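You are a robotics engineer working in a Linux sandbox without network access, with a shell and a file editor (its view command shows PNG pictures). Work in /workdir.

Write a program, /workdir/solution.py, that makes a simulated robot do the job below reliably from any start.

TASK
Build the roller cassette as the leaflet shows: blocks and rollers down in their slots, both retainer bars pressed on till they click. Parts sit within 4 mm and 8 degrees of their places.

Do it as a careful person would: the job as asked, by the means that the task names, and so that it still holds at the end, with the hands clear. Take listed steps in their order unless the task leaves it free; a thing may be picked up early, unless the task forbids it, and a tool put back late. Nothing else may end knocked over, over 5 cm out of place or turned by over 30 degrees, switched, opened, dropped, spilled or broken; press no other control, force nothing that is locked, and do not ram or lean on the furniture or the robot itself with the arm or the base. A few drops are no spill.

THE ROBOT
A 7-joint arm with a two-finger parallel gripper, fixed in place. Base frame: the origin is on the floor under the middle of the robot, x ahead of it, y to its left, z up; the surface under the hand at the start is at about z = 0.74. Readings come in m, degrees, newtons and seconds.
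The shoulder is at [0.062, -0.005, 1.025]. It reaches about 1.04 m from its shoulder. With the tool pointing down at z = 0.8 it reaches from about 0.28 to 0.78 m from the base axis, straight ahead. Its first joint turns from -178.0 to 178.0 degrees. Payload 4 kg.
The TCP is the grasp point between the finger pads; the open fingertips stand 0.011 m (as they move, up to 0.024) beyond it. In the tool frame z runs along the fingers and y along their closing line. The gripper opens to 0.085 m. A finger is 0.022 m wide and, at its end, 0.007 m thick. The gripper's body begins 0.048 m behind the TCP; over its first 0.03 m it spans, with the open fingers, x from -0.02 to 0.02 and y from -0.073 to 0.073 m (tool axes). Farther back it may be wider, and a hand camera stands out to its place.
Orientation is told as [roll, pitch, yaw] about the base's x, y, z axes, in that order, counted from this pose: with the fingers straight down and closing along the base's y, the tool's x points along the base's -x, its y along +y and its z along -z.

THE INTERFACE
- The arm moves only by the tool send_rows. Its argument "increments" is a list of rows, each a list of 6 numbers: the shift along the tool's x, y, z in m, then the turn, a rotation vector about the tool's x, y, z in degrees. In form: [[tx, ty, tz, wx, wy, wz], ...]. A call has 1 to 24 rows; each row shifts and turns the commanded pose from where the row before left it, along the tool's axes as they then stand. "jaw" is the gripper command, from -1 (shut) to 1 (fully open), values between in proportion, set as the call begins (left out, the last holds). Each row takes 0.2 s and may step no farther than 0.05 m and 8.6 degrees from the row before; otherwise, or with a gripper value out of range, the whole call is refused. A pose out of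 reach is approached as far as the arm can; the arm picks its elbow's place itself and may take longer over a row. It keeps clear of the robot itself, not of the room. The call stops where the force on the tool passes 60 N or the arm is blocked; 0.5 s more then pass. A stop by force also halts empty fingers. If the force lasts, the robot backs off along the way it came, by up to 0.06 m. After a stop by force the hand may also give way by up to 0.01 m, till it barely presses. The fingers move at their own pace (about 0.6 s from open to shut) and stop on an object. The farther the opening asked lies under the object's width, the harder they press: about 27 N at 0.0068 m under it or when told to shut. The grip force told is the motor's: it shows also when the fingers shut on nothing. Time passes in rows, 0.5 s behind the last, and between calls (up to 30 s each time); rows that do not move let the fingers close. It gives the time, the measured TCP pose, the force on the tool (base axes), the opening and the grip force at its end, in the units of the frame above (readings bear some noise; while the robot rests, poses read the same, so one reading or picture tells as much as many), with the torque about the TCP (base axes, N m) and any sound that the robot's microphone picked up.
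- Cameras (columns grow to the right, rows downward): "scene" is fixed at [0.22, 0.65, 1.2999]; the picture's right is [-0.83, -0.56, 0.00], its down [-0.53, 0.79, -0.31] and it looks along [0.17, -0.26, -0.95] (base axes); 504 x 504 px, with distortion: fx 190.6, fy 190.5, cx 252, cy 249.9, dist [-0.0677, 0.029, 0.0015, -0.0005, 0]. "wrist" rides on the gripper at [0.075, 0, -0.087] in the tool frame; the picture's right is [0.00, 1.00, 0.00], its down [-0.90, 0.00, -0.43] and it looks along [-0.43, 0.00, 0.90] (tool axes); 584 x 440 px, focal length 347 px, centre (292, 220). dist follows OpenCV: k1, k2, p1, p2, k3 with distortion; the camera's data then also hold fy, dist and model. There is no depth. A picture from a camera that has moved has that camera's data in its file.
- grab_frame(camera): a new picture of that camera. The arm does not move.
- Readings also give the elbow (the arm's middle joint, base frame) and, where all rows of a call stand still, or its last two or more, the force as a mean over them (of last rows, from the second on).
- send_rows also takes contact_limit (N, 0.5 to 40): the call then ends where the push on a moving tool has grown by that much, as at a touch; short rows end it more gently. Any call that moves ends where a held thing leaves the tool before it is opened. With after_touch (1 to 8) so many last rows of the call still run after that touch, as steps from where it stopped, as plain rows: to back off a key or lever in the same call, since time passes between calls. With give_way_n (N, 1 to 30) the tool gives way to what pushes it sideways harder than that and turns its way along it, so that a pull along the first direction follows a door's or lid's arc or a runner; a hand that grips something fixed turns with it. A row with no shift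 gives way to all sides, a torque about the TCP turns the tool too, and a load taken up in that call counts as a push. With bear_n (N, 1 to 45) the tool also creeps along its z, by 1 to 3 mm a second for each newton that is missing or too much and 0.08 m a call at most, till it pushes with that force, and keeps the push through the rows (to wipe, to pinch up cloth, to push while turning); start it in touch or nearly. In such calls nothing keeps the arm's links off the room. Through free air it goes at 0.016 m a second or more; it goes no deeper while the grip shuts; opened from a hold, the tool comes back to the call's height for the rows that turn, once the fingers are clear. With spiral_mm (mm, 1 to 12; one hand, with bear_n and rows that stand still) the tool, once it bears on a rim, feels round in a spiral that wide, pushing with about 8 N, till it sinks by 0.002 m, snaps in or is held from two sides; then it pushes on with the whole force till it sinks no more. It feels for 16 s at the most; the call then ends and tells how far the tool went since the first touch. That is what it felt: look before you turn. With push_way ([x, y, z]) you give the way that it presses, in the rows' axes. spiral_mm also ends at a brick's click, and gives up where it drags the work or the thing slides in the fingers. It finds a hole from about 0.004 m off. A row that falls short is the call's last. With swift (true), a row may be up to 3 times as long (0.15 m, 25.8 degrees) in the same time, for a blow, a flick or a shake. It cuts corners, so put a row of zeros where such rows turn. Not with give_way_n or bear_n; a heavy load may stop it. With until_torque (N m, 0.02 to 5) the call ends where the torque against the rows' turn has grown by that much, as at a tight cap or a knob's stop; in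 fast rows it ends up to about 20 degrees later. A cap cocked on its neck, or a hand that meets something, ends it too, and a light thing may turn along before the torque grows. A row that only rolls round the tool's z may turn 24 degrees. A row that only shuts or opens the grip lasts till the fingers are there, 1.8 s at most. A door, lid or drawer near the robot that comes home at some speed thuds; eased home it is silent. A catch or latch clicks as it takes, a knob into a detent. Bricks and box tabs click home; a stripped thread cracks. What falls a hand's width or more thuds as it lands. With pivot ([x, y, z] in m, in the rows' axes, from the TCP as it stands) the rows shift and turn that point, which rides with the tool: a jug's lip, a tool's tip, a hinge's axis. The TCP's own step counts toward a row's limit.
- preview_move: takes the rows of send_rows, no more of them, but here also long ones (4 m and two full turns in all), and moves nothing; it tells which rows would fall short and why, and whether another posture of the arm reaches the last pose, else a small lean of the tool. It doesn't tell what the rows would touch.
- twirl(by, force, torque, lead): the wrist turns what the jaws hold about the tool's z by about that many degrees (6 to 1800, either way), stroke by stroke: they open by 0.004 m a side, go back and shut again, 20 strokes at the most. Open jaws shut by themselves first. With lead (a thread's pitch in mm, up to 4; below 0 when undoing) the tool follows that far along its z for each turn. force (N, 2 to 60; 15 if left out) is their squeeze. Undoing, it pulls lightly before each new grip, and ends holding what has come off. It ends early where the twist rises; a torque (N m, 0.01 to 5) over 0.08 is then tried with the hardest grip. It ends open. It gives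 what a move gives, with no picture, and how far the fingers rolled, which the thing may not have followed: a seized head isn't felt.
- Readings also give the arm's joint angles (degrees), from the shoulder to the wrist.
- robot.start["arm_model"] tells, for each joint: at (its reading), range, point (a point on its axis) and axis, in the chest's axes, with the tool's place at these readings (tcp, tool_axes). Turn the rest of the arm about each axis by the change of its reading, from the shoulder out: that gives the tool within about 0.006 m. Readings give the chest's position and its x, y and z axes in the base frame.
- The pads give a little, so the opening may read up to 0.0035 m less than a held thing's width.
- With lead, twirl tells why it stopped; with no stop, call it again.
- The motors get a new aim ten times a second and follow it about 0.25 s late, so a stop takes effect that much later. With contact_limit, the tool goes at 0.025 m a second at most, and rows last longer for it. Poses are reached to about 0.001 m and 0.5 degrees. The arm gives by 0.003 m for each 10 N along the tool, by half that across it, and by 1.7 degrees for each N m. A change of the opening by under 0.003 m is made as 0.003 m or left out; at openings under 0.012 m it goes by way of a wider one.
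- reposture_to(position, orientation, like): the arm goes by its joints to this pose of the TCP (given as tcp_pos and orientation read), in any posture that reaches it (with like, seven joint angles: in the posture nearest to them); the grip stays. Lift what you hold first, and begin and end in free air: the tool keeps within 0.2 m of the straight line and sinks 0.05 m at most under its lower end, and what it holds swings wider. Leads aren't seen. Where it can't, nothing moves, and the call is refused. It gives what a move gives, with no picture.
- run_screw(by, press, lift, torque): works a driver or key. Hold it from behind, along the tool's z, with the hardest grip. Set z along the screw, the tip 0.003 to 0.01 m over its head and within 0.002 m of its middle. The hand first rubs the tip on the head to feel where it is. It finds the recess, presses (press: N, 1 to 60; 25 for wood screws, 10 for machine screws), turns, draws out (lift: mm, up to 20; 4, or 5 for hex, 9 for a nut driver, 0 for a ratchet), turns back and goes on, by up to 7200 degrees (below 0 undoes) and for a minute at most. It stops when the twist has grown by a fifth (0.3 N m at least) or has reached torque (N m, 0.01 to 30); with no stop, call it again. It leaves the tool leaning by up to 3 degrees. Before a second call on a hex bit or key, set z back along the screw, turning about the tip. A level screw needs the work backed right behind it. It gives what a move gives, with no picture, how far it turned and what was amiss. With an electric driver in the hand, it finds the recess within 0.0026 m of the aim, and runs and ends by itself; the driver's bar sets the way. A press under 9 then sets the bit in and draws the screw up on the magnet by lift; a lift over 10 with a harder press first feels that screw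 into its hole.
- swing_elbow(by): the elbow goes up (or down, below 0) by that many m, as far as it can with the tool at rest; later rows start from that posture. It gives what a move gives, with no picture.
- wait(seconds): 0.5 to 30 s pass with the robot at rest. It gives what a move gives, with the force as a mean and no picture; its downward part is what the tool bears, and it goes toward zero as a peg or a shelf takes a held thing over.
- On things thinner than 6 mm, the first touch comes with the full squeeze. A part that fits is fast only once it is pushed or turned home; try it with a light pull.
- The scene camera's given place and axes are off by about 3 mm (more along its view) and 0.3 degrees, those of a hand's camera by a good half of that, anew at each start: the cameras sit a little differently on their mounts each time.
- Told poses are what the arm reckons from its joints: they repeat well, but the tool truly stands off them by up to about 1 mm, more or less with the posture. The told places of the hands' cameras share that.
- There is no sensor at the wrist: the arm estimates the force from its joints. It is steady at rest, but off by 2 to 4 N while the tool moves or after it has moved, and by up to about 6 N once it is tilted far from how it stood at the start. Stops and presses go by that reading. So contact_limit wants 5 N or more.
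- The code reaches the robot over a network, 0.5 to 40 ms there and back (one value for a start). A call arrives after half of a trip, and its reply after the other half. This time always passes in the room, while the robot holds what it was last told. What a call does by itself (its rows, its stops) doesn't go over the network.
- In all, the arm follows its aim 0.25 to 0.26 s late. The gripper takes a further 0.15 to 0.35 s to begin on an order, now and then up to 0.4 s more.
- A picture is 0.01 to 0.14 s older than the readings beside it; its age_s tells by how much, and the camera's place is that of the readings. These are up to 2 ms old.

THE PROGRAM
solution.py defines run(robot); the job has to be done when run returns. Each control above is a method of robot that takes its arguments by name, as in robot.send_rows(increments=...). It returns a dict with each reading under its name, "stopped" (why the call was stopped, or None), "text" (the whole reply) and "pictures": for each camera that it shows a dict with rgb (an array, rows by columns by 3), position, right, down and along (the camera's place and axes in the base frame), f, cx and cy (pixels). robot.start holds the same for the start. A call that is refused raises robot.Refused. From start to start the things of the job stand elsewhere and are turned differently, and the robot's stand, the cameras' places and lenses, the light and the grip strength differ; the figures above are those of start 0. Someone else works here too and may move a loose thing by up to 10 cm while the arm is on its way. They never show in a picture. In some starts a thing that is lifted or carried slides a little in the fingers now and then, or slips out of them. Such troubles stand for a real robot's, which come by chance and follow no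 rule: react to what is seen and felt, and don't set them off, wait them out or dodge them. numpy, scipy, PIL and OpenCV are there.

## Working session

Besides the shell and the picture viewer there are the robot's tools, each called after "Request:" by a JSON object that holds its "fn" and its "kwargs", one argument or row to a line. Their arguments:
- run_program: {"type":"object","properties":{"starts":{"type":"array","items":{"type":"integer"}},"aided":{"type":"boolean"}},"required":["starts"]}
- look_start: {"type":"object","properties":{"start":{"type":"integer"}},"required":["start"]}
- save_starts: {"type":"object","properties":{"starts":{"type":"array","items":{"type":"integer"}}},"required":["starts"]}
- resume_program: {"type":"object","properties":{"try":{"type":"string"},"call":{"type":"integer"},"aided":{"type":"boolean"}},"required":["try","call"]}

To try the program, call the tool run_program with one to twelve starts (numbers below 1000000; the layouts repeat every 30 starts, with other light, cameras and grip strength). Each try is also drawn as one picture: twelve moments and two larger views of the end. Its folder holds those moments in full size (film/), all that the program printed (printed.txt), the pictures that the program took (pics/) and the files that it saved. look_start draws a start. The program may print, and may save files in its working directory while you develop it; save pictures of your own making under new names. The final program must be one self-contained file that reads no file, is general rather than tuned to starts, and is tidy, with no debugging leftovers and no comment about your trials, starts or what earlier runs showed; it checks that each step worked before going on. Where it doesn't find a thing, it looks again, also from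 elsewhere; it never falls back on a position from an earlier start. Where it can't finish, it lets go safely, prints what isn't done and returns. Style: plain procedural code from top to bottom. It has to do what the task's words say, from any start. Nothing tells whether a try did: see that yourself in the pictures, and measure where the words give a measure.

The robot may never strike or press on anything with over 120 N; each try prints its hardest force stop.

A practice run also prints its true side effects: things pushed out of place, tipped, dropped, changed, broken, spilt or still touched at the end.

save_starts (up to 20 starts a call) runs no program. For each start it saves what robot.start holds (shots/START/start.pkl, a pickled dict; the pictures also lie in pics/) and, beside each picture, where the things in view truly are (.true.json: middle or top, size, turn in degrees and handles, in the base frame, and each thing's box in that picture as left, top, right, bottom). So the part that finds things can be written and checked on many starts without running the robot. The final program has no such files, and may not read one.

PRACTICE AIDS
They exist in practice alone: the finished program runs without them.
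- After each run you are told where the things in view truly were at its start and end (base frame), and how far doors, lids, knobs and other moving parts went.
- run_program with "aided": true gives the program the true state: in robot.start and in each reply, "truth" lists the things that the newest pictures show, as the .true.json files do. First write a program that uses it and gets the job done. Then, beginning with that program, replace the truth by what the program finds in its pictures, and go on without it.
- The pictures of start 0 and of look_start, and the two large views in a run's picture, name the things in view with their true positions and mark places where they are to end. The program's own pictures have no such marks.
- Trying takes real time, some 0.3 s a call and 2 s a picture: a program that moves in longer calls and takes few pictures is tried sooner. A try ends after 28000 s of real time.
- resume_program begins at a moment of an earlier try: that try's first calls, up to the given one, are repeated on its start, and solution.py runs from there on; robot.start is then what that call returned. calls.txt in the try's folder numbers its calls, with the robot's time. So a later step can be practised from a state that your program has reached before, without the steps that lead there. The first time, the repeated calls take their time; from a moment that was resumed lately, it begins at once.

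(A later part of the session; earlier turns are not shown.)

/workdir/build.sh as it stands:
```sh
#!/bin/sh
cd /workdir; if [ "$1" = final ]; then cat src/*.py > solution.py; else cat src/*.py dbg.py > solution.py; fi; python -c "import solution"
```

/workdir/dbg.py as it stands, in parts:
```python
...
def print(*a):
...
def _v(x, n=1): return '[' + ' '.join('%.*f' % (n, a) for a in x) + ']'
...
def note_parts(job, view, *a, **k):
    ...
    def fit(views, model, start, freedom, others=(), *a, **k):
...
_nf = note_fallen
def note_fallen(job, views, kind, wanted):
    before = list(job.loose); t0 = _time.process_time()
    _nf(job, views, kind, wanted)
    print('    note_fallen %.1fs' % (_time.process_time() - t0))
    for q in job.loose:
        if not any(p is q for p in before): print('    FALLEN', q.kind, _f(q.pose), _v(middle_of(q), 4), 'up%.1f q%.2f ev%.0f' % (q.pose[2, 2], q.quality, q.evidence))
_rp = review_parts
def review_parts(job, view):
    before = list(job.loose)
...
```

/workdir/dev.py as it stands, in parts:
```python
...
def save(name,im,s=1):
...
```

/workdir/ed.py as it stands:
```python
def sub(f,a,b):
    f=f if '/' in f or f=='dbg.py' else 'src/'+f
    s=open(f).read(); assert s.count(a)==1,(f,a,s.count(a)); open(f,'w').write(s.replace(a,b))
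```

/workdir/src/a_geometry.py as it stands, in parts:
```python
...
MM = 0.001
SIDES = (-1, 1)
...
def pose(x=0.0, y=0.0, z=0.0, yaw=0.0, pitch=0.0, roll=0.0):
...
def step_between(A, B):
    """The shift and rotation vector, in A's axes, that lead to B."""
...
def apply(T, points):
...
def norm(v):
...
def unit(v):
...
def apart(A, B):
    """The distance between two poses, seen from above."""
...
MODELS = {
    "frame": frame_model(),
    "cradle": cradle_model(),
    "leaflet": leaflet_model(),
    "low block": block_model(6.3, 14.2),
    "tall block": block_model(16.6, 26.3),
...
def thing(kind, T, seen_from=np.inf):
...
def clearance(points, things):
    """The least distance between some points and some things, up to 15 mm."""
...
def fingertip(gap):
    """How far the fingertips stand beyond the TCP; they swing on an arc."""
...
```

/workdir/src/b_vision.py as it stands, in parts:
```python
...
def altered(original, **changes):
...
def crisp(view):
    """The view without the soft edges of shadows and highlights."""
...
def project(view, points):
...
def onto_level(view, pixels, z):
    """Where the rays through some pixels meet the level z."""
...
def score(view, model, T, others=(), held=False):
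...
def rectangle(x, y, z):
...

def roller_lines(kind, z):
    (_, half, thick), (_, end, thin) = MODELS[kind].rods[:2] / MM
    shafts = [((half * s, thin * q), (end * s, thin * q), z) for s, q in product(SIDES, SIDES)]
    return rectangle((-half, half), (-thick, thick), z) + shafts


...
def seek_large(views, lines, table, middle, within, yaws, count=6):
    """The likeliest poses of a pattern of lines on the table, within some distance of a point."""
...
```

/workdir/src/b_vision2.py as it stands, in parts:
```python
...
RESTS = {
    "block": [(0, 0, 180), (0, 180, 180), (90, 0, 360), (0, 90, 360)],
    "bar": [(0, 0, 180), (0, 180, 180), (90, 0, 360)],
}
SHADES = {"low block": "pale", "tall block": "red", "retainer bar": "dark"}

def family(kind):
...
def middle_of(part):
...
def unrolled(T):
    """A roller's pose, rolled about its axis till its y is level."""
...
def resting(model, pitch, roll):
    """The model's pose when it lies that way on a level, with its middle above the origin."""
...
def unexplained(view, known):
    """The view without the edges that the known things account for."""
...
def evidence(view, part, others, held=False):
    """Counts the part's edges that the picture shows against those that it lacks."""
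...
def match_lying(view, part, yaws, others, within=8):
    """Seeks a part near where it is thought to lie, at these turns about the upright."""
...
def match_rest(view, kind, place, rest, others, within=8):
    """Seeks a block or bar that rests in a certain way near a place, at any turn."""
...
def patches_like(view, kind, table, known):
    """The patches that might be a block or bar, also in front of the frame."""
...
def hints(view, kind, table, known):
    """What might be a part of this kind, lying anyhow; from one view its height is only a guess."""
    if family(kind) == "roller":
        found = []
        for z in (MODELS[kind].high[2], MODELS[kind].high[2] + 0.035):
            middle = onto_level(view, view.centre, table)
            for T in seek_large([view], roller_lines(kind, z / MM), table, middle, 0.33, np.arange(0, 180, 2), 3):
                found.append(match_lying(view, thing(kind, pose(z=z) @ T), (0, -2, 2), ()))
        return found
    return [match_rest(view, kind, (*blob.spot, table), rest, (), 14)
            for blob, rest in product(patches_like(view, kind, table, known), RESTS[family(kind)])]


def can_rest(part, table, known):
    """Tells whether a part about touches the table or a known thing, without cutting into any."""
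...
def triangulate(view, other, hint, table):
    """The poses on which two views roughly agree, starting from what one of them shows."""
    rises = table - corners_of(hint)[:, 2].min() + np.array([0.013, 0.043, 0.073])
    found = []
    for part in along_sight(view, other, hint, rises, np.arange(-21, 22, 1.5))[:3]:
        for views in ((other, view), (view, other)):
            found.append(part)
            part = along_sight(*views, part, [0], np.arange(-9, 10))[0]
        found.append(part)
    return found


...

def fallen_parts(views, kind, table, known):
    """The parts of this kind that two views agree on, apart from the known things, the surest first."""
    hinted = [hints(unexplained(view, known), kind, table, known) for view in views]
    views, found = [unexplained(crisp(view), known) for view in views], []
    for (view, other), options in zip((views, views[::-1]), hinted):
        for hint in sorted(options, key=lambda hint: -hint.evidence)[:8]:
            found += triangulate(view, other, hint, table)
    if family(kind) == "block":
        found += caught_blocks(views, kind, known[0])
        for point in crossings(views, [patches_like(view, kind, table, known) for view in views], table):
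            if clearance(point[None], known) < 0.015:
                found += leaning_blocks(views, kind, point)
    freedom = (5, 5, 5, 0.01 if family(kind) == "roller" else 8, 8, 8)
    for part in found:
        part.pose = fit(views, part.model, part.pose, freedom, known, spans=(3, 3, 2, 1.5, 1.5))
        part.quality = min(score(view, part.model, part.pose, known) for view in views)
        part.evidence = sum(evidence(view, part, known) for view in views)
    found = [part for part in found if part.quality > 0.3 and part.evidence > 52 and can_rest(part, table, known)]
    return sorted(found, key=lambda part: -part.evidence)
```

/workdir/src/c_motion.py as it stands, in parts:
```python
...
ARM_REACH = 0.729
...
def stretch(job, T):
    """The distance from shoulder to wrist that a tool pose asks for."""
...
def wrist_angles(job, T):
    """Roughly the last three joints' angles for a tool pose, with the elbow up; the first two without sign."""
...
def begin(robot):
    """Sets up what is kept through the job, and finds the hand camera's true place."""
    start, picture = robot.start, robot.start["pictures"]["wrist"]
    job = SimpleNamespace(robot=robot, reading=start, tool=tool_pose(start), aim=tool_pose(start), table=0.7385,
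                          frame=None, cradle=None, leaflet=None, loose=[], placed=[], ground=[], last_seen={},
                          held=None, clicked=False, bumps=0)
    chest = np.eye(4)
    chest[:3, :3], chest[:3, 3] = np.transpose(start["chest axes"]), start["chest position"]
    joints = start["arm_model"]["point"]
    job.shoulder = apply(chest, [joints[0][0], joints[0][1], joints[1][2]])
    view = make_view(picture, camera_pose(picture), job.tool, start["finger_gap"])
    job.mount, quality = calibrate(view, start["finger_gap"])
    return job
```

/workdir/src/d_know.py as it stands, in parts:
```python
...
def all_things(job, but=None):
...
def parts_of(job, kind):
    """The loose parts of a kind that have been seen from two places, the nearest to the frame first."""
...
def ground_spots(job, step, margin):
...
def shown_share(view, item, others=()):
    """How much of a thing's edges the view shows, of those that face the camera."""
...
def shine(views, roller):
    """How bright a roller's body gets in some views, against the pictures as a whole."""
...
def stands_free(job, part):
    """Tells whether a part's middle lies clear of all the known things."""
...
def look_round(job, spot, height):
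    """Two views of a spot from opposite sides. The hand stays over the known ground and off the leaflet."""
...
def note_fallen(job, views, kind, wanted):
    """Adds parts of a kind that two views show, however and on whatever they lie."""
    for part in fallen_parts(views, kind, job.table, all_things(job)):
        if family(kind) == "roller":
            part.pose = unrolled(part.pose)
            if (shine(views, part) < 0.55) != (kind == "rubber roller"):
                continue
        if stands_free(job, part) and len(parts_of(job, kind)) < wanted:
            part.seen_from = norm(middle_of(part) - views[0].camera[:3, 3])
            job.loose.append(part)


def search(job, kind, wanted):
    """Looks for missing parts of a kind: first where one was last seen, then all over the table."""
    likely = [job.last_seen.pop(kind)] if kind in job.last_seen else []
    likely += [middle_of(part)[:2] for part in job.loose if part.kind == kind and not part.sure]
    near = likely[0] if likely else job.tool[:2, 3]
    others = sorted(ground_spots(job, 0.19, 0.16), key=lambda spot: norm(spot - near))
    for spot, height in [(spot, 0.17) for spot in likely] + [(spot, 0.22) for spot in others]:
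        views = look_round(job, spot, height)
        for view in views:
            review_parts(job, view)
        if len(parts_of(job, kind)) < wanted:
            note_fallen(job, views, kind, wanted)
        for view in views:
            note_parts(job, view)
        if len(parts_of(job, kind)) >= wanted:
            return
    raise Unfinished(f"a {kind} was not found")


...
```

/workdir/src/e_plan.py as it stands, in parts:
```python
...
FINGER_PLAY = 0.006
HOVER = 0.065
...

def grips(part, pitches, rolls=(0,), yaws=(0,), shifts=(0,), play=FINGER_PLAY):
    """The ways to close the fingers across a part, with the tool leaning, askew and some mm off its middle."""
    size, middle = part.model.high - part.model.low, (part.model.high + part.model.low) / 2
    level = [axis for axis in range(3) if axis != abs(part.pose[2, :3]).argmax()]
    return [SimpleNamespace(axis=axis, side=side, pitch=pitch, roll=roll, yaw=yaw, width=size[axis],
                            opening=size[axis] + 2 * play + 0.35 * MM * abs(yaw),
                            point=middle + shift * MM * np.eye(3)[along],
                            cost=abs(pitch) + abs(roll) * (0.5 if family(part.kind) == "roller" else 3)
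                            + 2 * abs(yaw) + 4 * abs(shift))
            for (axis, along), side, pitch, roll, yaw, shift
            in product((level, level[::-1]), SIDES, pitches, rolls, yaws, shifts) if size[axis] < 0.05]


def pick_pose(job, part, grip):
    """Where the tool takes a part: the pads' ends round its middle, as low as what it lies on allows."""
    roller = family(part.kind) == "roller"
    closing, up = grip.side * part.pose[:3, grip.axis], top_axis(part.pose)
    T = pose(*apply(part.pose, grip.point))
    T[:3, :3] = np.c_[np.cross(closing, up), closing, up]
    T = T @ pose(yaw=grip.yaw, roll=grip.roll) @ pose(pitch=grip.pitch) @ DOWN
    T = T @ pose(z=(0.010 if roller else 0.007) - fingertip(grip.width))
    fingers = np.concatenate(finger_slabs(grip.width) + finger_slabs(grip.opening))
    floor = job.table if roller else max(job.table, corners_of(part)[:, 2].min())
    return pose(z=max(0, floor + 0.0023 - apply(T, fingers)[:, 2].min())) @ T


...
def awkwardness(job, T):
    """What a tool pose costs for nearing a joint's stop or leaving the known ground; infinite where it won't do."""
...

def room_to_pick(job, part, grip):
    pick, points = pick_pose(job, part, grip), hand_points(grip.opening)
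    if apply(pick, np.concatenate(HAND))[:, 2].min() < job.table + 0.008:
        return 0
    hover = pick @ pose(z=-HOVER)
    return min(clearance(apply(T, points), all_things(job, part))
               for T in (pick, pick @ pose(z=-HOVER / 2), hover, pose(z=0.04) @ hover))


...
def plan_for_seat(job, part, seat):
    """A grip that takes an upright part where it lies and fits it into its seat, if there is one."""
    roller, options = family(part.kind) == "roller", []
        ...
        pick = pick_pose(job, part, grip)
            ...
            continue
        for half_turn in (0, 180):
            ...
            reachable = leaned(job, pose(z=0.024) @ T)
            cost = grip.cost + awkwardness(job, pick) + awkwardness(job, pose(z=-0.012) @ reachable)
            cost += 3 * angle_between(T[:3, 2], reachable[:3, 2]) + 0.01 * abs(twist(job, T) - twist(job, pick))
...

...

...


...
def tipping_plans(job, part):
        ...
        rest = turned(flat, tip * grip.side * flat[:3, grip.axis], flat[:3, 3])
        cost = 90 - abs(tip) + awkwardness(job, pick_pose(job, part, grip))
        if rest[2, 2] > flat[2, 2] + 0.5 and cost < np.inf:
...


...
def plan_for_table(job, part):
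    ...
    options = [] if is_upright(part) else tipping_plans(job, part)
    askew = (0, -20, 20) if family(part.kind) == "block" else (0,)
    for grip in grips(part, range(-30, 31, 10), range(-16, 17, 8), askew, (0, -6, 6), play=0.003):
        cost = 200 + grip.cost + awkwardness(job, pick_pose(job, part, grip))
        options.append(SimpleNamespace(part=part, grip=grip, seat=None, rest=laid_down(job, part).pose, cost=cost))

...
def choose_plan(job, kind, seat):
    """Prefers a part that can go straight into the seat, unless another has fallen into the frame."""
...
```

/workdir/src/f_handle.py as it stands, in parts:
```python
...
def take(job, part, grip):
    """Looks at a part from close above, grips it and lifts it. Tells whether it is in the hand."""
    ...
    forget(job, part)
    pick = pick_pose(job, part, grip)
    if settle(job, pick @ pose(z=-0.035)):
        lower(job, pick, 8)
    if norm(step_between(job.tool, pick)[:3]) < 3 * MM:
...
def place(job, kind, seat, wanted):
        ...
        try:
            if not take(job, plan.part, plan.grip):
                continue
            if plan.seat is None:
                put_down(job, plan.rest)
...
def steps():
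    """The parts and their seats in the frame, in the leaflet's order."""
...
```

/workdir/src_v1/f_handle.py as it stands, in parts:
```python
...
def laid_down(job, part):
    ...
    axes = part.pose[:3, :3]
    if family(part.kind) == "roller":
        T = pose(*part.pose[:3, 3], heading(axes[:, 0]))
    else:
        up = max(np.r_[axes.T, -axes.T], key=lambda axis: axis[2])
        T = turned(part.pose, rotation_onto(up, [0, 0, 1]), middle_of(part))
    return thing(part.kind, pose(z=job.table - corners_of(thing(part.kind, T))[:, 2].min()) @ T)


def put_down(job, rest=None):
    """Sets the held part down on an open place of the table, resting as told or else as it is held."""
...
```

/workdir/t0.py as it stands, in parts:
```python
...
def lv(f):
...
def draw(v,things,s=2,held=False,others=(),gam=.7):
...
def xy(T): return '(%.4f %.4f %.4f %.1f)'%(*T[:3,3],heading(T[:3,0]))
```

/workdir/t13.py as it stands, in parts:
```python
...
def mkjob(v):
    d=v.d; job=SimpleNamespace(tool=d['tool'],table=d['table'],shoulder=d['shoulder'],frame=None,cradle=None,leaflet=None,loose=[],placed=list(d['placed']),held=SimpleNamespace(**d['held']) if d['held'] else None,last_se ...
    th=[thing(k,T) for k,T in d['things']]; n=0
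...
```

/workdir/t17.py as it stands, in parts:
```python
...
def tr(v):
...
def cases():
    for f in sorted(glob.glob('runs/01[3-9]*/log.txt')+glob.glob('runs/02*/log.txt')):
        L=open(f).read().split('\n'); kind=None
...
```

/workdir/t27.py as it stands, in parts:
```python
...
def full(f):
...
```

View /workdir/tmp/m.png

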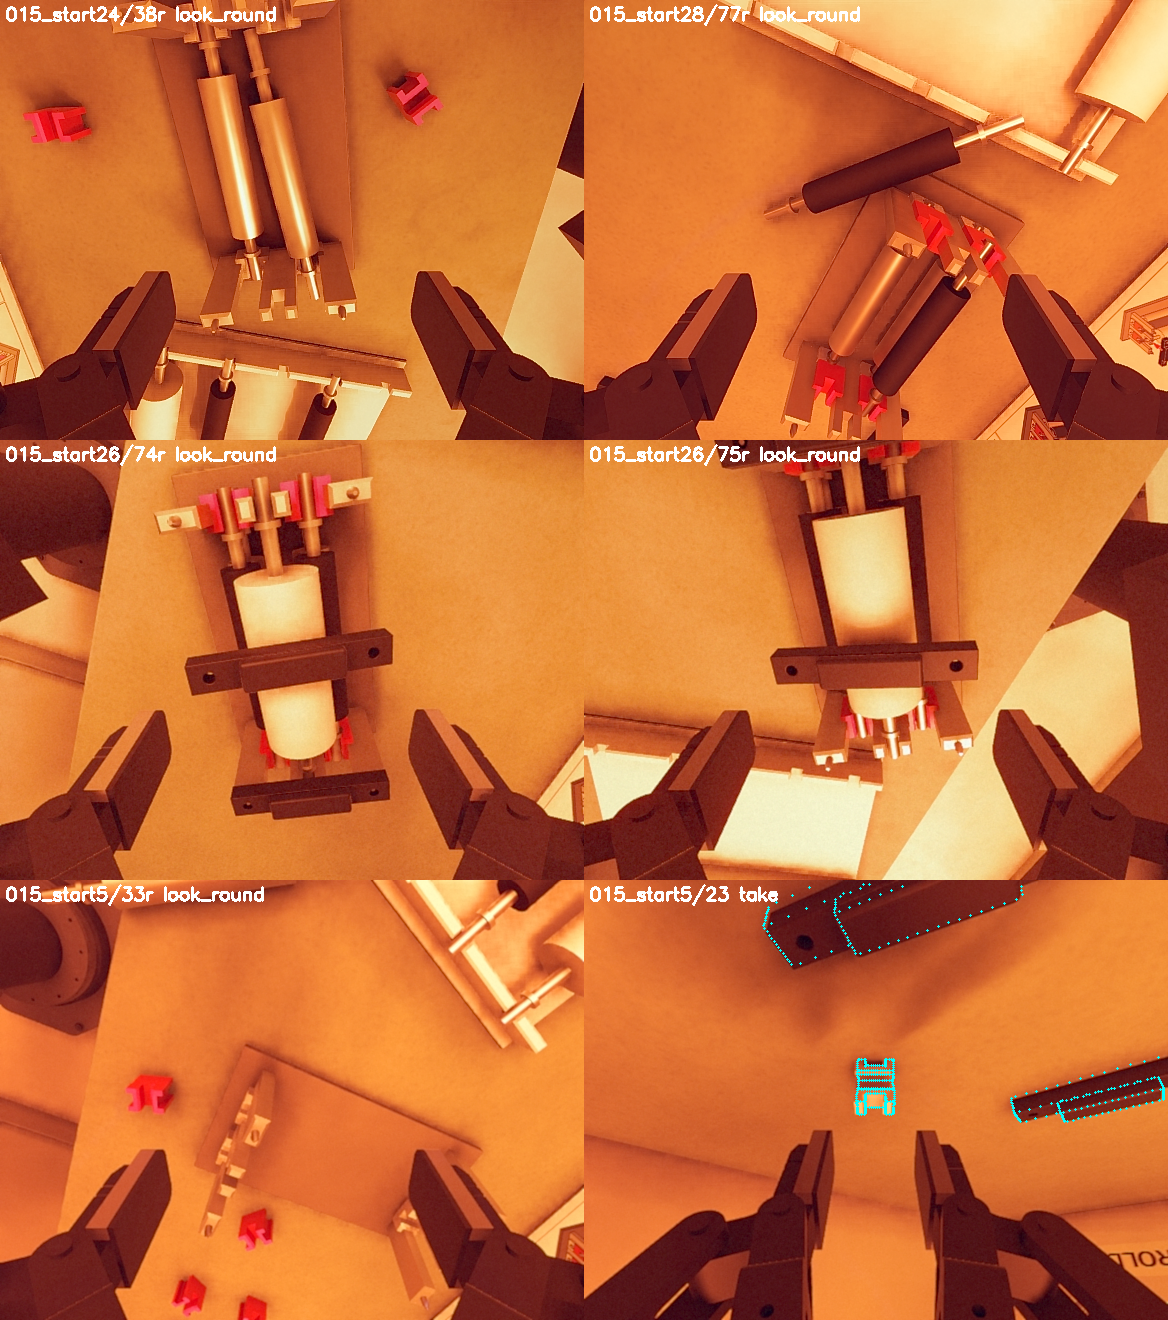

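```bash
cd /workdir; cat > e1.py <<'EOF'
from ed import sub
sub('b_vision.py','''def roller_lines(kind, z):
    (_, half, thick), (_, end, thin) = MODELS[kind].rods[:2] / MM
''','''def long_lines(kind, rise):
    """The outline of a bar or a roller that lies level, some mm above the table."""
    if kind == "retainer bar":
        return rectangle((-8, 8), (-49.8, 49.8), rise + 11) + rectangle((-7.4, 7.4), (-24.6, 24.6), rise + 18)
    (_, half, thick), (_, end, thin) = MODELS[kind].rods[:2] / MM
    z = rise + thick
''')
sub('b_vision2.py','''    "bar": [(0, 0, 180), (0, 180, 180), (90, 0, 360)],
''','''    "bar": [(0, 0, 180), (0, 180, 180), (90, 0, 360)],
    "roller": [(0, 0, 180)],
''')
sub('b_vision2.py','''    if family(kind) == "roller":
        found = []
        for z in (MODELS[kind].high[2], MODELS[kind].high[2] + 0.035):
            middle = onto_level(view, view.centre, table)
            for T in seek_large([view], roller_lines(kind, z / MM), table, middle, 0.33, np.arange(0, 180, 2), 3):
                found.append(match_lying(view, thing(kind, pose(z=z) @ T), (0, -2, 2), ()))
        return found
    return [match_rest(view, kind, (*blob.spot, table), rest, (), 14)
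            for blob, rest in product(patches_like(view, kind, table, known), RESTS[family(kind)])]
''','''    found, middle = [], onto_level(view, view.centre, table)
    if family(kind) != "roller":
        for blob, rest in product(patches_like(view, kind, table, known), RESTS[family(kind)]):
            found.append(match_rest(view, kind, (*blob.spot, table), rest, (), 14))
    for rise in () if family(kind) == "block" else (0, 40, 85):
        places = seek_large([view], long_lines(kind, rise), table, middle, 0.33, np.arange(0, 180, 2), 3)
        for T, (pitch, roll, period) in product(places, RESTS[family(kind)]):
            part = thing(kind, pose(z=rise * MM) @ T @ resting(MODELS[kind], pitch, roll))
            found.append(match_lying(view, part, np.add.outer(range(0, period, 180), (0, -2, 2)).ravel(), ()))
    return found
''')
sub('b_vision2.py','np.array([0.013, 0.043, 0.073])','np.array([0.013, 0.043, 0.073, 0.103])')
# grips
sub('e_plan.py','''def grips(part, pitches, rolls=(0,), yaws=(0,), shifts=(0,), play=FINGER_PLAY):
    """The ways to close the fingers across a part, with the tool leaning, askew and some mm off its middle."""''',
'''def grips(part, pitches, rolls=(0,), yaws=(0,), shifts=(0,), play=FINGER_PLAY, depth=None):
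    """The ways to close the fingers across a part, with the tool leaning, askew and some mm off its middle."""
    roller = family(part.kind) == "roller"''')
sub('e_plan.py','''                            point=middle + shift * MM * np.eye(3)[along],
                            cost=abs(pitch) + abs(roll) * (0.5 if family(part.kind) == "roller" else 3)
                            + 2 * abs(yaw) + 4 * abs(shift))''','''                            point=middle + shift * MM * np.eye(3)[along], depth=depth or (0.010 if roller else 0.007),
                            cost=abs(pitch) + abs(roll) * (0.5 if roller else 3) + 2 * abs(yaw) + 3 * abs(shift))''')
sub('e_plan.py','''    roller = family(part.kind) == "roller"
    closing, up''','''    closing, up''')
sub('e_plan.py','''    T = T @ pose(z=(0.010 if roller else 0.007) - fingertip(grip.width))''','''    T = T @ pose(z=grip.depth - fingertip(grip.width))''')
sub('e_plan.py','''    floor = job.table if roller else max''','''    floor = job.table if family(part.kind) == "roller" else max''')
sub('e_plan.py','''    askew = (0, -20, 20) if family(part.kind) == "block" else (0,)
    for grip in grips(part, range(-30, 31, 10), range(-16, 17, 8), askew, (0, -6, 6), play=0.003):
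        cost = 200 + grip.cost + awkwardness(job, pick_pose(job, part, grip))
''','''    if family(part.kind) == "roller":
        ways = grips(part, range(-24, 25, 12), range(-40, 41, 8), shifts=(0, -18, 18), play=0.003)
        ways += [altered(grip, opening=grip.width + 0.002, depth=0.005, cost=grip.cost + 60) for grip in ways]
    else:
        askew = (0, -20, 20) if family(part.kind) == "block" else (0,)
        ways = grips(part, range(-30, 31, 10), range(-16, 17, 8), askew, (0, -6, 6), play=0.003)
    for grip in ways:
        cost = 200 + grip.cost + pick_cost(job, part, grip)
''')
sub('e_plan.py',''', play=FINGER_PLAY, depth=None):''',''', play=FINGER_PLAY):''')
sub('e_plan.py','''depth=depth or (0.010 if roller else 0.007),''','''depth=0.010 if roller else 0.007,''')
sub('e_plan.py','''def room_to_pick(job, part, grip):''','''def pick_cost(job, part, grip):
    """How awkward a grip is to take, and more so where it has failed before."""
    pick = pick_pose(job, part, grip)
    hover = pick @ pose(z=-HOVER)
    if stretch(job, hover) > ARM_REACH + 2 * MM or wrist_angles(job, hover)[1] > 110:
        return np.inf
    failures = sum(apart(pick, T) < 0.015 and norm(step_between(pick, T)[3:]) < 10 for T in job.failed_picks)
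    return awkwardness(job, pick) + 60 * failures


def room_to_pick(job, part, grip):''')
sub('e_plan.py','''        pick = pick_pose(job, part, grip)
        if grip.axis != int(roller) or awkwardness(job, pick) == np.inf:
            continue''','''        pick, to_pick = pick_pose(job, part, grip), pick_cost(job, part, grip)
        if grip.axis != int(roller) or to_pick == np.inf:
            continue''')
sub('e_plan.py','''grip.cost + awkwardness(job, pick) + awkwardness''','''grip.cost + to_pick + awkwardness''')
sub('e_plan.py','''90 - abs(tip) + awkwardness(job, pick_pose(job, part, grip))''','''90 - abs(tip) + pick_cost(job, part, grip)''')
sub('c_motion.py','''held=None, clicked=False, bumps=0)''','''failed_picks=[], held=None, clicked=False, bumps=0)''')
sub('f_handle.py','''            if not take(job, plan.part, plan.grip):
                continue
            if plan.seat is None:''','''            if not take(job, plan.part, plan.grip):
                job.failed_picks.append(pick_pose(job, plan.part, plan.grip))
            elif plan.seat is None:''')
EOF
python e1.py; sed -i 's/last_seen={})/last_seen={},failed_picks=[])/' t13.py
cat > t31.py <<'EOF'
from t27 import *
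for run,n,kind in (('015_start24',39,'metal roller'),('015_start28',78,'rubber roller'),('015_start25',68,'tall block')):
    v,job=full(f'runs/{run}/v{n:03d}.pkl'); V=[lv(f'runs/{run}/v{n-1:03d}.pkl'),v]; job.loose=[p for p in job.loose if p.kind!=kind]
    note_fallen(job,V,kind,1); part=job.loose[-1]; t=time.time()
    pl=choose_plan(job,kind,steps()[len(job.placed)][1]); print(run,xy(part.pose),pl and (pl.seat is not None,pl.grip,room_to_pick(job,part,pl.grip)),time.time()-t)
EOF
export OMP_NUM_THREADS=1 OPENBLAS_NUM_THREADS=1; timeout 500 python t31.py 2>&1 | tail -8 & timeout 280 python t18.py 015_start26 bar 2>/dev/null | head -4; wait
```

```text
015_start26 74 ret n2 z0.845 43s | e2 q0.52 ev109 up1.0
015_start26 76 ret n2 z0.845 40s
015_start26 78 ret n2 z0.845 34s | e2 q0.48 ev89 up1.0
015_start26 80 ret n2 z0.845 39s | e2 q0.35 ev63 up1.0
015_start24 (0.4202 0.3502 0.7650 147.0) (False, namespace(axis=1, side=1, pitch=0, roll=-16, yaw=0, width=np.float64(0.0237), opening=np.float64(0.0257), point=array([0., 0., 0.]), depth=0.005, cost=68.0), np.float64(0.0017080266964955744)) 74.52669286727905
015_start28 (0.2906 0.5088 0.7598 90.1) (False, namespace(axis=1, side=-1, pitch=0, roll=24, yaw=0, width=np.float64(0.0237), opening=np.float64(0.029699999999999997), point=array([-0.018,  0.   ,  0.   ]), depth=0.01, cost=66.0), np.float64(0.0015048770156261132)) 42.99393582344055
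015_start25 (0.4982 0.3749 0.8202 137.6) (True, namespace(axis=0, side=-1, pitch=6, roll=0, yaw=0, width=np.float64(0.0188), opening=np.float64(0.0308), point=array([0.     , 0.     , 0.01315]), depth=0.007, cost=6), np.float64(0.008238240064629976)) 0.08084774017333984
```

```bash
cd /workdir; export OMP_NUM_THREADS=1 OPENBLAS_NUM_THREADS=1; python - <<'EOF'
from t17 import *
P=np.array([[0.149,0.531,0.752]])
p=thing('metal roller',pose(*P[0],-104))
for n in range(33,80):
    try: v=lv(f'runs/015_start5/v{n:03d}.pkl')
    except: break
    job=mkjob(v)
    s=shown_share(v,p,all_things(job))
    if s>.1: print(n,'%.2f'%s,'q%.2f'%score(v,p.model,p.pose,all_things(job)),'d%.2f'%norm(v.camera[:3,3]-P[0]))
EOF
sed -n 177,240p runs/015_start5/log.txt | grep -v "look\|note_f" | head; grep -c look_round runs/015_start5/log.txt
```

```text
33 0.39 q0.68 d0.25
34 0.74 q0.31 d0.31
35 1.00 q0.36 d0.31
36 1.00 q0.43 d0.30
38 0.64 q0.39 d0.41
39 1.00 q0.33 d0.41
40 0.33 q0.50 d0.35
42 1.00 q0.29 d0.45
43 1.00 q0.36 d0.37
44 1.00 q0.38 d0.37
46 1.00 q0.36 d0.44
47 1.00 q0.38 d0.36
48 1.00 q0.46 d0.37
50 0.47 q0.37 d0.52
51 0.16 q0.60 d0.58
53 0.99 q0.49 d0.40
54 0.99 q0.31 d0.37
55 0.90 q0.39 d0.49
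58 0.59 q0.41 d0.50
59 1.00 q0.37 d0.41
60 1.00 q0.36 d0.40
62 1.00 q0.37 d0.45
66 0.65 q0.39 d0.54
67 0.40 q0.43 d0.59
 SEARCH metal roller 2 1
    GONE tall block (0.2605 0.4449 0.7384 y101.7)
    NEW tall block (0.2636 0.4285 0.7385 y153.5) up1.0 q0.63
    NEW low block (-0.0010 0.7727 0.7385 y25.1) up1.0 q0.60
    GONE low block (-0.0010 0.7727 0.7385 y25.1)
Not finished: a metal roller was not found. Still to be fitted: metal roller, metal roller, tall block, tall block, tall block, tall block, rubber roller, rubber roller, adhesive roll, retainer bar, retainer bar.
42
```

```bash
cd /workdir; export OMP_NUM_THREADS=1 OPENBLAS_NUM_THREADS=1; cat > t32.py <<'EOF'
from t17 import *
ims=[]
for n in (35,43):
    V=[lv(f'runs/015_start5/v{k:03d}.pkl') for k in (n,n+1)]; job=mkjob(V[1]); known=all_things(job); kind='metal roller'
    F=fallen_parts(V,kind,job.table,known)
    for p in F[:2]: print(n,xy(p.pose),'%.2f %.0f'%(p.quality,p.evidence),shine(V,thing(kind,unrolled(p.pose))),clearance(middle_of(p)[None],known))
    for v in V:
        hs=sorted(hints(unexplained(v,known),kind,job.table,known),key=lambda h:-h.evidence)
        print([xy(h.pose)+' %.0f'%h.evidence for h in hs[:2]]); ims.append(draw(v,F[:1],s=1))
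save('m',np.vstack([np.hstack(ims[:2]),np.hstack(ims[2:])]))
EOF
python t32.py
```

```text
['(0.1507 0.5313 0.7504 76.1) 62', '(0.1668 0.5253 0.7903 76.3) 25']
['(0.1516 0.5308 0.7506 74.0) 38', '(0.1470 0.5302 0.7904 78.0) 11']
['(0.1508 0.5317 0.7505 76.2) 47', '(0.1634 0.5304 0.7903 76.4) 11']
['(0.1558 0.5302 0.7503 77.0) 27', '(0.1475 0.5323 0.7904 77.5) 16']
```

View /workdir/tmp/m.png

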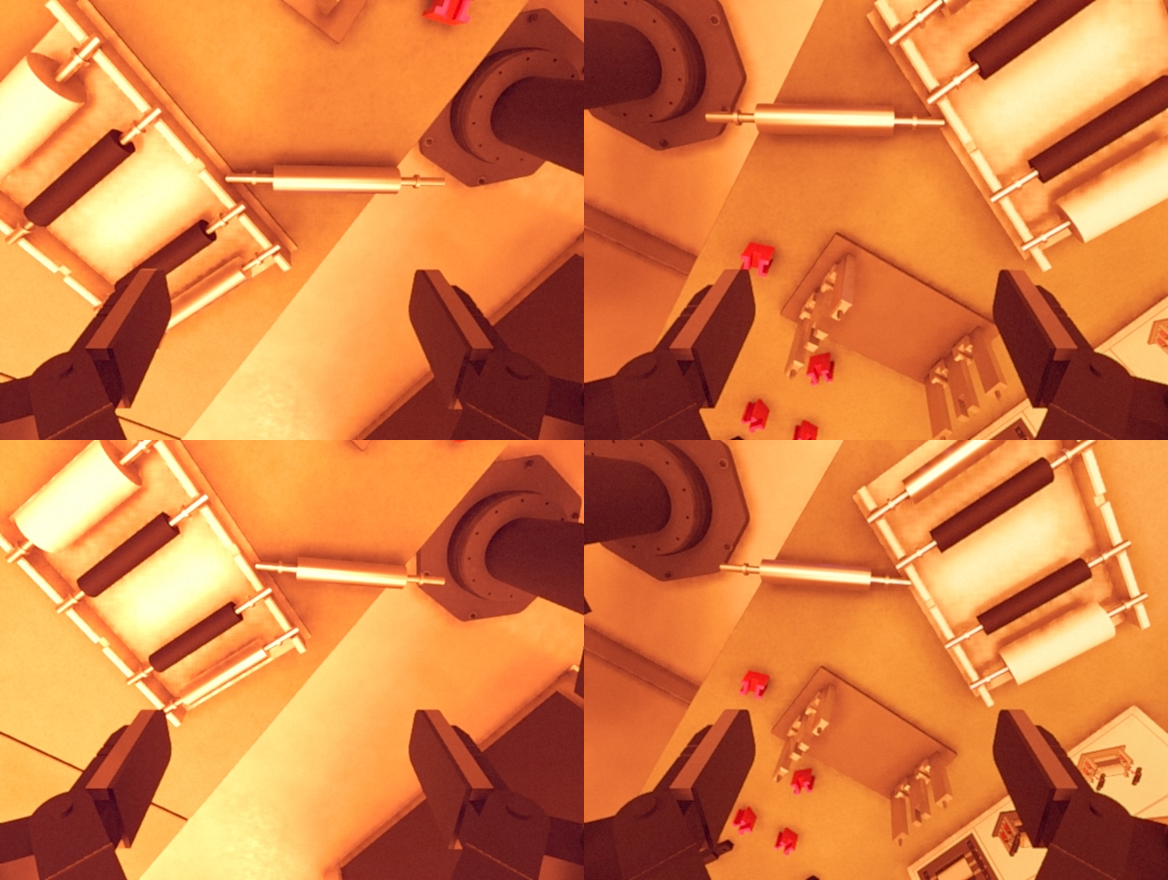

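```bash
cd /workdir; export OMP_NUM_THREADS=1 OPENBLAS_NUM_THREADS=1; cat > t32.py <<'EOF'
from t17 import *
for n in (35,43):
    V=[lv(f'runs/015_start5/v{k:03d}.pkl') for k in (n,n+1)]; job=mkjob(V[1]); known=all_things(job); kind='metal roller'
    U=[unexplained(crisp(v),known) for v in V]
    h=max(hints(unexplained(V[0],known),kind,job.table,known),key=lambda h:h.evidence)
    for p in [h]+triangulate(*U,h,job.table):
        T=fit(U,p.model,p.pose,(5,5,5,.01,8,8),known,spans=(3,3,2,1.5,1.5)); q=thing(kind,T); sk=apply(T,p.model.skin)
        print(xy(T),'%.1f'%np.degrees(T[2,0]),['%.2f'%score(u,p.model,T,known) for u in U],'%.0f'%sum(evidence(u,q,known) for u in U),'%.1f %.1f'%((sk[:,2].min()-job.table)*1e3,clearance(sk,known)*1e3))
print(xy(job.cradle.pose))
EOF
python t32.py
```

```text
(0.1505 0.5313 0.7501 76.0) 0.0 ['0.49', '0.18'] 70 -0.3 1.8
(0.1519 0.5311 0.7545 75.3) 2.7 ['0.47', '0.26'] 87 1.6 3.9
(0.1519 0.5311 0.7544 75.3) 2.7 ['0.47', '0.26'] 87 1.5 3.9
(0.1519 0.5311 0.7544 75.3) 2.7 ['0.47', '0.26'] 87 1.5 3.9
(0.1523 0.5308 0.7556 76.5) -0.7 ['0.41', '0.21'] 61 4.6 2.9
(0.1523 0.5308 0.7554 76.5) -0.8 ['0.41', '0.21'] 63 4.4 2.9
(0.1519 0.5311 0.7545 75.3) 2.7 ['0.47', '0.26'] 86 1.6 3.9
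(0.1519 0.5311 0.7545 75.3) 2.6 ['0.47', '0.26'] 86 1.6 3.9
(0.1519 0.5311 0.7544 75.3) 2.6 ['0.47', '0.26'] 86 1.6 3.9
(0.1519 0.5311 0.7544 75.3) 2.7 ['0.47', '0.26'] 86 1.5 3.9
(0.1505 0.5315 0.7493 76.1) -0.3 ['0.41', '0.16'] 46 -1.4 0.5
(0.1515 0.5316 0.7550 75.5) 3.2 ['0.41', '0.21'] 55 1.5 3.1
(0.1540 0.5310 0.7439 75.4) 2.6 ['0.33', '0.19'] 38 -9.0 0.0
(0.1556 0.5303 0.7520 76.4) -2.1 ['0.31', '0.28'] 50 -0.3 0.1
(0.1530 0.5308 0.7636 76.7) -2.4 ['0.32', '0.22'] 42 11.0 2.9
(0.1557 0.5304 0.7523 76.3) -1.7 ['0.31', '0.28'] 48 0.3 1.1
(0.1556 0.5303 0.7522 76.3) -1.9 ['0.31', '0.28'] 49 0.0 0.6
(0.1530 0.5308 0.7639 76.7) -2.7 ['0.32', '0.22'] 42 11.1 2.9
(0.1556 0.5303 0.7522 76.3) -2.0 ['0.31', '0.28'] 49 0.0 0.6
(0.1556 0.5303 0.7521 76.3) -2.0 ['0.31', '0.28'] 49 -0.0 0.6
(0.1649 0.7246 0.7385 -65.7)
```

```bash
cd /workdir; cat > e1.py <<'EOF'
from ed import sub
sub('b_vision2.py','''def fallen_parts(views''','''def fit_both(views, part, known, slip=0.0):
    """Fits a part to two views, whose true places may stand some mm to opposite sides of the told ones."""
    across = slip * MM * unit(np.cross(views[0].camera[:3, 3] - views[1].camera[:3, 3], [0, 0, 1]))
    views = [altered(view, camera=pose(*s * across) @ view.camera) for view, s in zip(views, SIDES)]
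    freedom = (5, 5, 5, 0.01 if family(part.kind) == "roller" else 8, 8, 8)
    part = thing(part.kind, fit(views, part.model, part.pose, freedom, known, spans=(3, 3, 2, 1.5, 1.5)))
    part.quality = min(score(view, part.model, part.pose, known) for view in views)
    part.evidence = sum(evidence(view, part, known) for view in views)
    return part


def fallen_parts(views''')
sub('b_vision2.py','''    freedom = (5, 5, 5, 0.01 if family(kind) == "roller" else 8, 8, 8)
    for part in found:
        part.pose = fit(views, part.model, part.pose, freedom, known, spans=(3, 3, 2, 1.5, 1.5))
        part.quality = min(score(view, part.model, part.pose, known) for view in views)
        part.evidence = sum(evidence(view, part, known) for view in views)
    found = [part''','''    found = sorted((fit_both(views, part, known) for part in found), key=lambda part: -part.evidence)
    found += [fit_both(views, part, known, slip) for part, slip in product(found[:16], (-1.3, 1.3))]
    found = [part''')
EOF
python e1.py; sed -i "s/runs\/01\[3-9\]\*/runs\/01[3-9]*/" t17.py; export OMP_NUM_THREADS=1 OPENBLAS_NUM_THREADS=1; timeout 570 python t18.py 015_start5 metal 2>/dev/null | head -14 | cut -c1-150
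```

```text
015_start5 33 met n2 z0.752 31s | e4 q0.60 ev138 up1.0
015_start5 35 met n2 z0.752 46s
015_start5 37 met n2 z0.752 19s
015_start5 39 met n2 z0.752 27s
015_start5 41 met n2 z0.752 24s
015_start5 43 met n2 z0.752 29s
015_start5 45 met n2 z0.752 30s
015_start5 47 met n2 z0.752 34s
015_start5 49 met n2 z0.752 19s
015_start5 51 met n2 z0.752 23s
015_start5 53 met n2 z0.752 25s
015_start5 55 met n2 z0.752 29s
015_start5 57 met n2 z0.752 26s
015_start5 59 met n2 z0.752 36s
```

```bash
cd /workdir; export OMP_NUM_THREADS=1 OPENBLAS_NUM_THREADS=1; grep calib runs/015_start5/log.txt; cat > t32.py <<'EOF'
from t17 import *
ims=[]
for n in (35,36):
    v=lv(f'runs/015_start5/v{n:03d}.pkl'); job=mkjob(v); known=all_things(job); kind='metal roller'
    t=[t for t in tr(v) if t['name']==kind and abs(t['centre'][2]-.752)<.003][0]; print(t)
    u=unexplained(crisp(v),known); p=thing(kind,pose(*t['centre'],t['yaw']))
    best=max((fit([u],p.model,pose(x*MM)@p.pose,(5,5,5,.01,8,8),known) for x in range(-6,7,2)),key=lambda T:score(u,p.model,T,known))
    print(xy(best),score(u,p.model,best,known),score(v,p.model,best,known))
    c=(project(v,middle_of(p))*4).astype(int)
    ims.append(draw(v,[p],s=4,gam=1)[c[1]-110:c[1]+110,c[0]-560:c[0]+560]); 
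    ims.append(np.dstack([cv2.resize((norm(u.field)*255).astype(np.uint8),None,fx=4,fy=4)]*3)[c[1]-110:c[1]+110,c[0]-560:c[0]+560])
    F=fit([v],job.cradle.model,job.cradle.pose,(5,5,.01,.01,.01,3),job.loose,spans=(6,4,3,2,1.5)); print(step_between(job.cradle.pose,F).round(4))
save('m',np.vstack(ims))
EOF
python t32.py
```

```text
calibrate q0.94 [0.2 0.6 -0.7 0.0 0.0 -0.0]
{'name': 'metal roller', 'centre': [0.149, 0.531, 0.752], 'size': [0.194, 0.024, 0.024], 'yaw': -104.0, 'tilt': 129, 'foot_top_z': [0.735, 0.769]}
(0.1507 0.5313 0.7503 -103.6) 0.49347997609754557 0.6350237894206961
[ 0.0007  0.0009  0.     -0.      0.0019 -0.1039]
{'name': 'metal roller', 'centre': [0.149, 0.531, 0.752], 'size': [0.194, 0.024, 0.024], 'yaw': -104.0, 'tilt': 129, 'foot_top_z': [0.735, 0.769]}
(0.1485 0.5318 0.7510 -103.5) 0.29923499669263265 0.46494241921824814
[ 0.0002 -0.0013  0.      0.0002 -0.0018 -0.0651]
```

View /workdir/tmp/m.png

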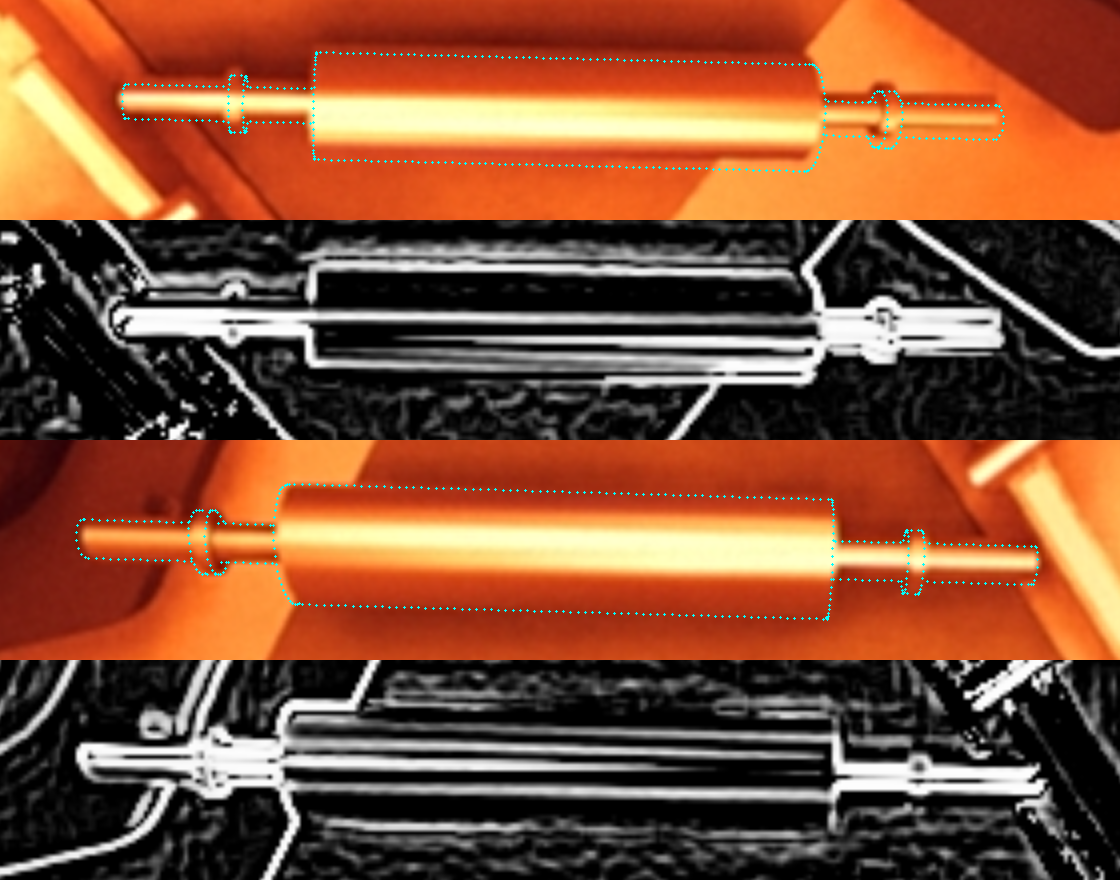

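```bash
cd /workdir; cat > e1.py <<'EOF'
from ed import sub
sub('b_vision2.py','''    found = [part for part in found if part.quality > 0.3 and part.evidence > 52 and can_rest(part, table, known)]
''','''    found = [part for part in found if part.quality > 0.2 and part.evidence > 30 and can_rest(part, table, known)]
''')
sub('d_know.py','''    """Adds parts of a kind that two views show, however and on whatever they lie."""
    for part in fallen_parts(views, kind, job.table, all_things(job)):
        if family(kind) == "roller":
            part.pose = unrolled(part.pose)
            if (shine(views, part) < 0.55) != (kind == "rubber roller"):
                continue
        if stands_free(job, part) and len(parts_of(job, kind)) < wanted:
            part.seen_from = norm(middle_of(part) - views[0].camera[:3, 3])
            job.loose.append(part)
''','''    """Adds parts of a kind that two views show, however and on whatever they lie. Tells where more might be."""
    doubtful = []
    for part in fallen_parts(views, kind, job.table, all_things(job)):
        if family(kind) == "roller":
            part.pose = unrolled(part.pose)
            if (shine(views, part) < 0.55) != (kind == "rubber roller"):
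                continue
        if not stands_free(job, part) or len(parts_of(job, kind)) >= wanted:
            continue
        if part.quality > 0.3 and part.evidence > 55 or part.quality > 0.25 and part.evidence > 100:
            part.seen_from = norm(middle_of(part) - views[0].camera[:3, 3])
            job.loose.append(part)
        else:
            doubtful.append(middle_of(part)[:2])
    return doubtful
''')
sub('d_know.py','''    """Looks for missing parts of a kind: first where one was last seen, then all over the table."""
    likely = [job.last_seen.pop(kind)] if kind in job.last_seen else []
    likely += [middle_of(part)[:2] for part in job.loose if part.kind == kind and not part.sure]
    near = likely[0] if likely else job.tool[:2, 3]
    others = sorted(ground_spots(job, 0.19, 0.16), key=lambda spot: norm(spot - near))
    for spot, height in [(spot, 0.17) for spot in likely] + [(spot, 0.22) for spot in others]:
        views = look_round(job, spot, height)
        for view in views:
            review_parts(job, view)
        if len(parts_of(job, kind)) < wanted:
            note_fallen(job, views, kind, wanted)
        for view in views:
            note_parts(job, view)
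        if len(parts_of(job, kind)) >= wanted:
            return
    raise''','''    """Looks for missing parts of a kind: closely where one was last seen or glimpsed, else all over the table."""
    likely = [job.last_seen.pop(kind)] if kind in job.last_seen else []
    likely += [middle_of(part)[:2] for part in job.loose if part.kind == kind and not part.sure]
    near, checked = likely[0] if likely else job.tool[:2, 3], []
    others = sorted(ground_spots(job, 0.19, 0.16), key=lambda spot: norm(spot - near))
    while likely or others:
        checked += likely[:1]
        views = look_round(job, likely.pop(0), 0.17) if likely else look_round(job, others.pop(0), 0.22)
        for view in views:
            review_parts(job, view)
        if len(parts_of(job, kind)) < wanted:
            doubtful = note_fallen(job, views, kind, wanted)
            likely += [spot for spot in doubtful if all(norm(spot - other) > 0.04 for other in checked + likely)][:1]
        for view in views:
            note_parts(job, view)
        if len(parts_of(job, kind)) >= wanted:
            return
    raise''')
sub('dbg.py','''    _nf(job, views, kind, wanted)
    print('    note_fallen %.1fs' % (_time.process_time() - t0))
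''','''    out = _nf(job, views, kind, wanted)
    print('    note_fallen %.1fs' % (_time.process_time() - t0), *[_v(s, 3) for s in out[:2]])
''')
sub('dbg.py','''q.quality, q.evidence))
''','''q.quality, q.evidence))
    return out
''')
EOF
python e1.py; export OMP_NUM_THREADS=1 OPENBLAS_NUM_THREADS=1; timeout 570 python t18.py roll 2>/dev/null > tmp/t18.txt; cut -c1-130 tmp/t18.txt | sed 's/_start/ /' | head -50
```

```text
013 19 29 met n2 z0.77 47s | e2 q0.53 ev196 up1.0 | e3 q0.36 ev139 up1.0 | e5 q0.27 ev76 up1.0
013 19 31 met n2 z0.77 43s | e2 q0.48 ev181 up1.0 | e2 q0.35 ev130 up1.0 | e5 q0.32 ev109 up1.0
013 20 29 met n2 z0.77 22s | e1 q0.40 ev110 up1.0 | e5 q0.32 ev79 up1.0 | e5 q0.31 ev72 up1.0
013 20 31 met n2 z0.77 32s | e1 q0.38 ev108 up1.0 | e189 q0.21 ev30 up1.0
013 20 75 rub n2 z0.774 27s | e2 q0.69 ev278 up1.0 | e3 q0.49 ev177 up1.0 | e4 q0.30 ev148 up1.0
013 20 78 rub n2 z0.772 33s | e1 q0.67 ev258 up1.0 | e4 q0.44 ev153 up1.0 | e3 q0.32 ev151 up1.0
013 20 85 adh n2 z0.77 42s | e2 q0.38 ev132 up1.0 | e5 q0.23 ev80 up1.0
013 21 27 met n2 z0.765 36s | e1 q0.33 ev112 up1.0 | e5 q0.22 ev60 up1.0
013 21 33 met n2 z0.765 32s | e1 q0.34 ev113 up1.0 | e5 q0.21 ev67 up1.0 | e4 q0.25 ev54 up1.0
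014 22 62 rub n2 z0.77 33s | e2 q0.60 ev230 up1.0 | e7 q0.42 ev134 up1.0 | e11 q0.39 ev123 up1.0
014 22 65 rub n2 z0.77 45s | e2 q0.59 ev225 up1.0 | e4 q0.47 ev171 up1.0 | e12 q0.33 ev108 up1.0
014 23 48 rub n2 z0.786 29s | e2 q0.58 ev242 up1.0 | e8 q0.39 ev143 up1.0 | e4 q0.38 ev131 up1.0
014 23 59 adh n2 z0.771 32s | e1 q0.30 ev144 up1.0 | e5 q0.29 ev88 up1.0 | e4 q0.23 ev58 up1.0
014 23 61 adh n2 z0.771 47s
014 23 64 adh n2 z0.771 40s | e1 q0.61 ev256 up1.0 | e7 q0.34 ev109 up1.0 | e10 q0.30 ev90 up1.0
014 23 67 adh n2 z0.783 37s | e2 q0.60 ev258 up0.9 | e2 q0.28 ev121 up0.9 | e6 q0.27 ev95 up0.9
014 25 29 met n2 z0.762 33s | e1 q0.50 ev168 up1.0 | e7 q0.26 ev65 up1.0 | e17 q0.27 ev59 up1.0
015 24 38 met n2 z0.766 34s | e1 q0.57 ev217 up1.0 | e5 q0.39 ev160 up1.0 | e2 q0.44 ev158 up1.0
015 24 40 met n2 z0.766 28s | e2 q0.56 ev219 up1.0 | e4 q0.43 ev178 up1.0 | e2 q0.44 ev166 up1.0
015 25 32 met n2 z0.766 24s | e1 q0.43 ev123 up1.0
015 26 63 adh n2 z0.77 23s | e2 q0.42 ev163 up1.0
015 28 35 met n2 z0.77 29s | e1 q0.47 ev165 up1.0 | e3 q0.31 ev87 up1.0 | e87 q0.25 ev55 up1.0
015 28 71 rub n2 z0.762 30s | e1 q0.60 ev230 up1.0 | e3 q0.46 ev156 up1.0 | e4 q0.39 ev130 up1.0
015 28 77 rub n2 z0.762 28s | e2 q0.61 ev225 up1.0 | e9 q0.36 ev103 up1.0 | e13 q0.32 ev90 up1.0
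015 29 32 met n2 z0.78 29s | e3 q0.57 ev232 up0.9 | e4 q0.36 ev123 up0.9 | e6 q0.32 ev98 up0.9
015 5 33 met n2 z0.752 24s | e4 q0.60 ev138 up1.0 | e24 q0.24 ev62 up1.0 | e6 q0.22 ev52 up1.0
015 5 35 met n2 z0.752 31s | e4 q0.26 ev87 up1.0 | e4 q0.28 ev79 up1.0 | e22 q0.20 ev32 up1.0
015 5 37 met n2 z0.752 24s
015 5 39 met n2 z0.752 20s | e6 q0.32 ev37 up1.0 | e7 q0.27 ev33 up1.0
015 5 41 met n2 z0.752 24s
015 5 43 met n2 z0.752 32s | e4 q0.21 ev55 up1.0 | e7 q0.28 ev50 up1.0 | e13 q0.22 ev42 up1.0
015 5 45 met n2 z0.752 28s
015 5 47 met n2 z0.752 32s | e7 q0.27 ev55 up1.0 | e10 q0.27 ev53 up1.0 | e6 q0.24 ev39 up1.0
015 5 49 met n2 z0.752 17s
015 5 51 met n2 z0.752 19s
```

```bash
cd /workdir; ./build.sh; rm -f log.txt; rm -rf runs/00* runs/010*
```

```text
(no output)
```

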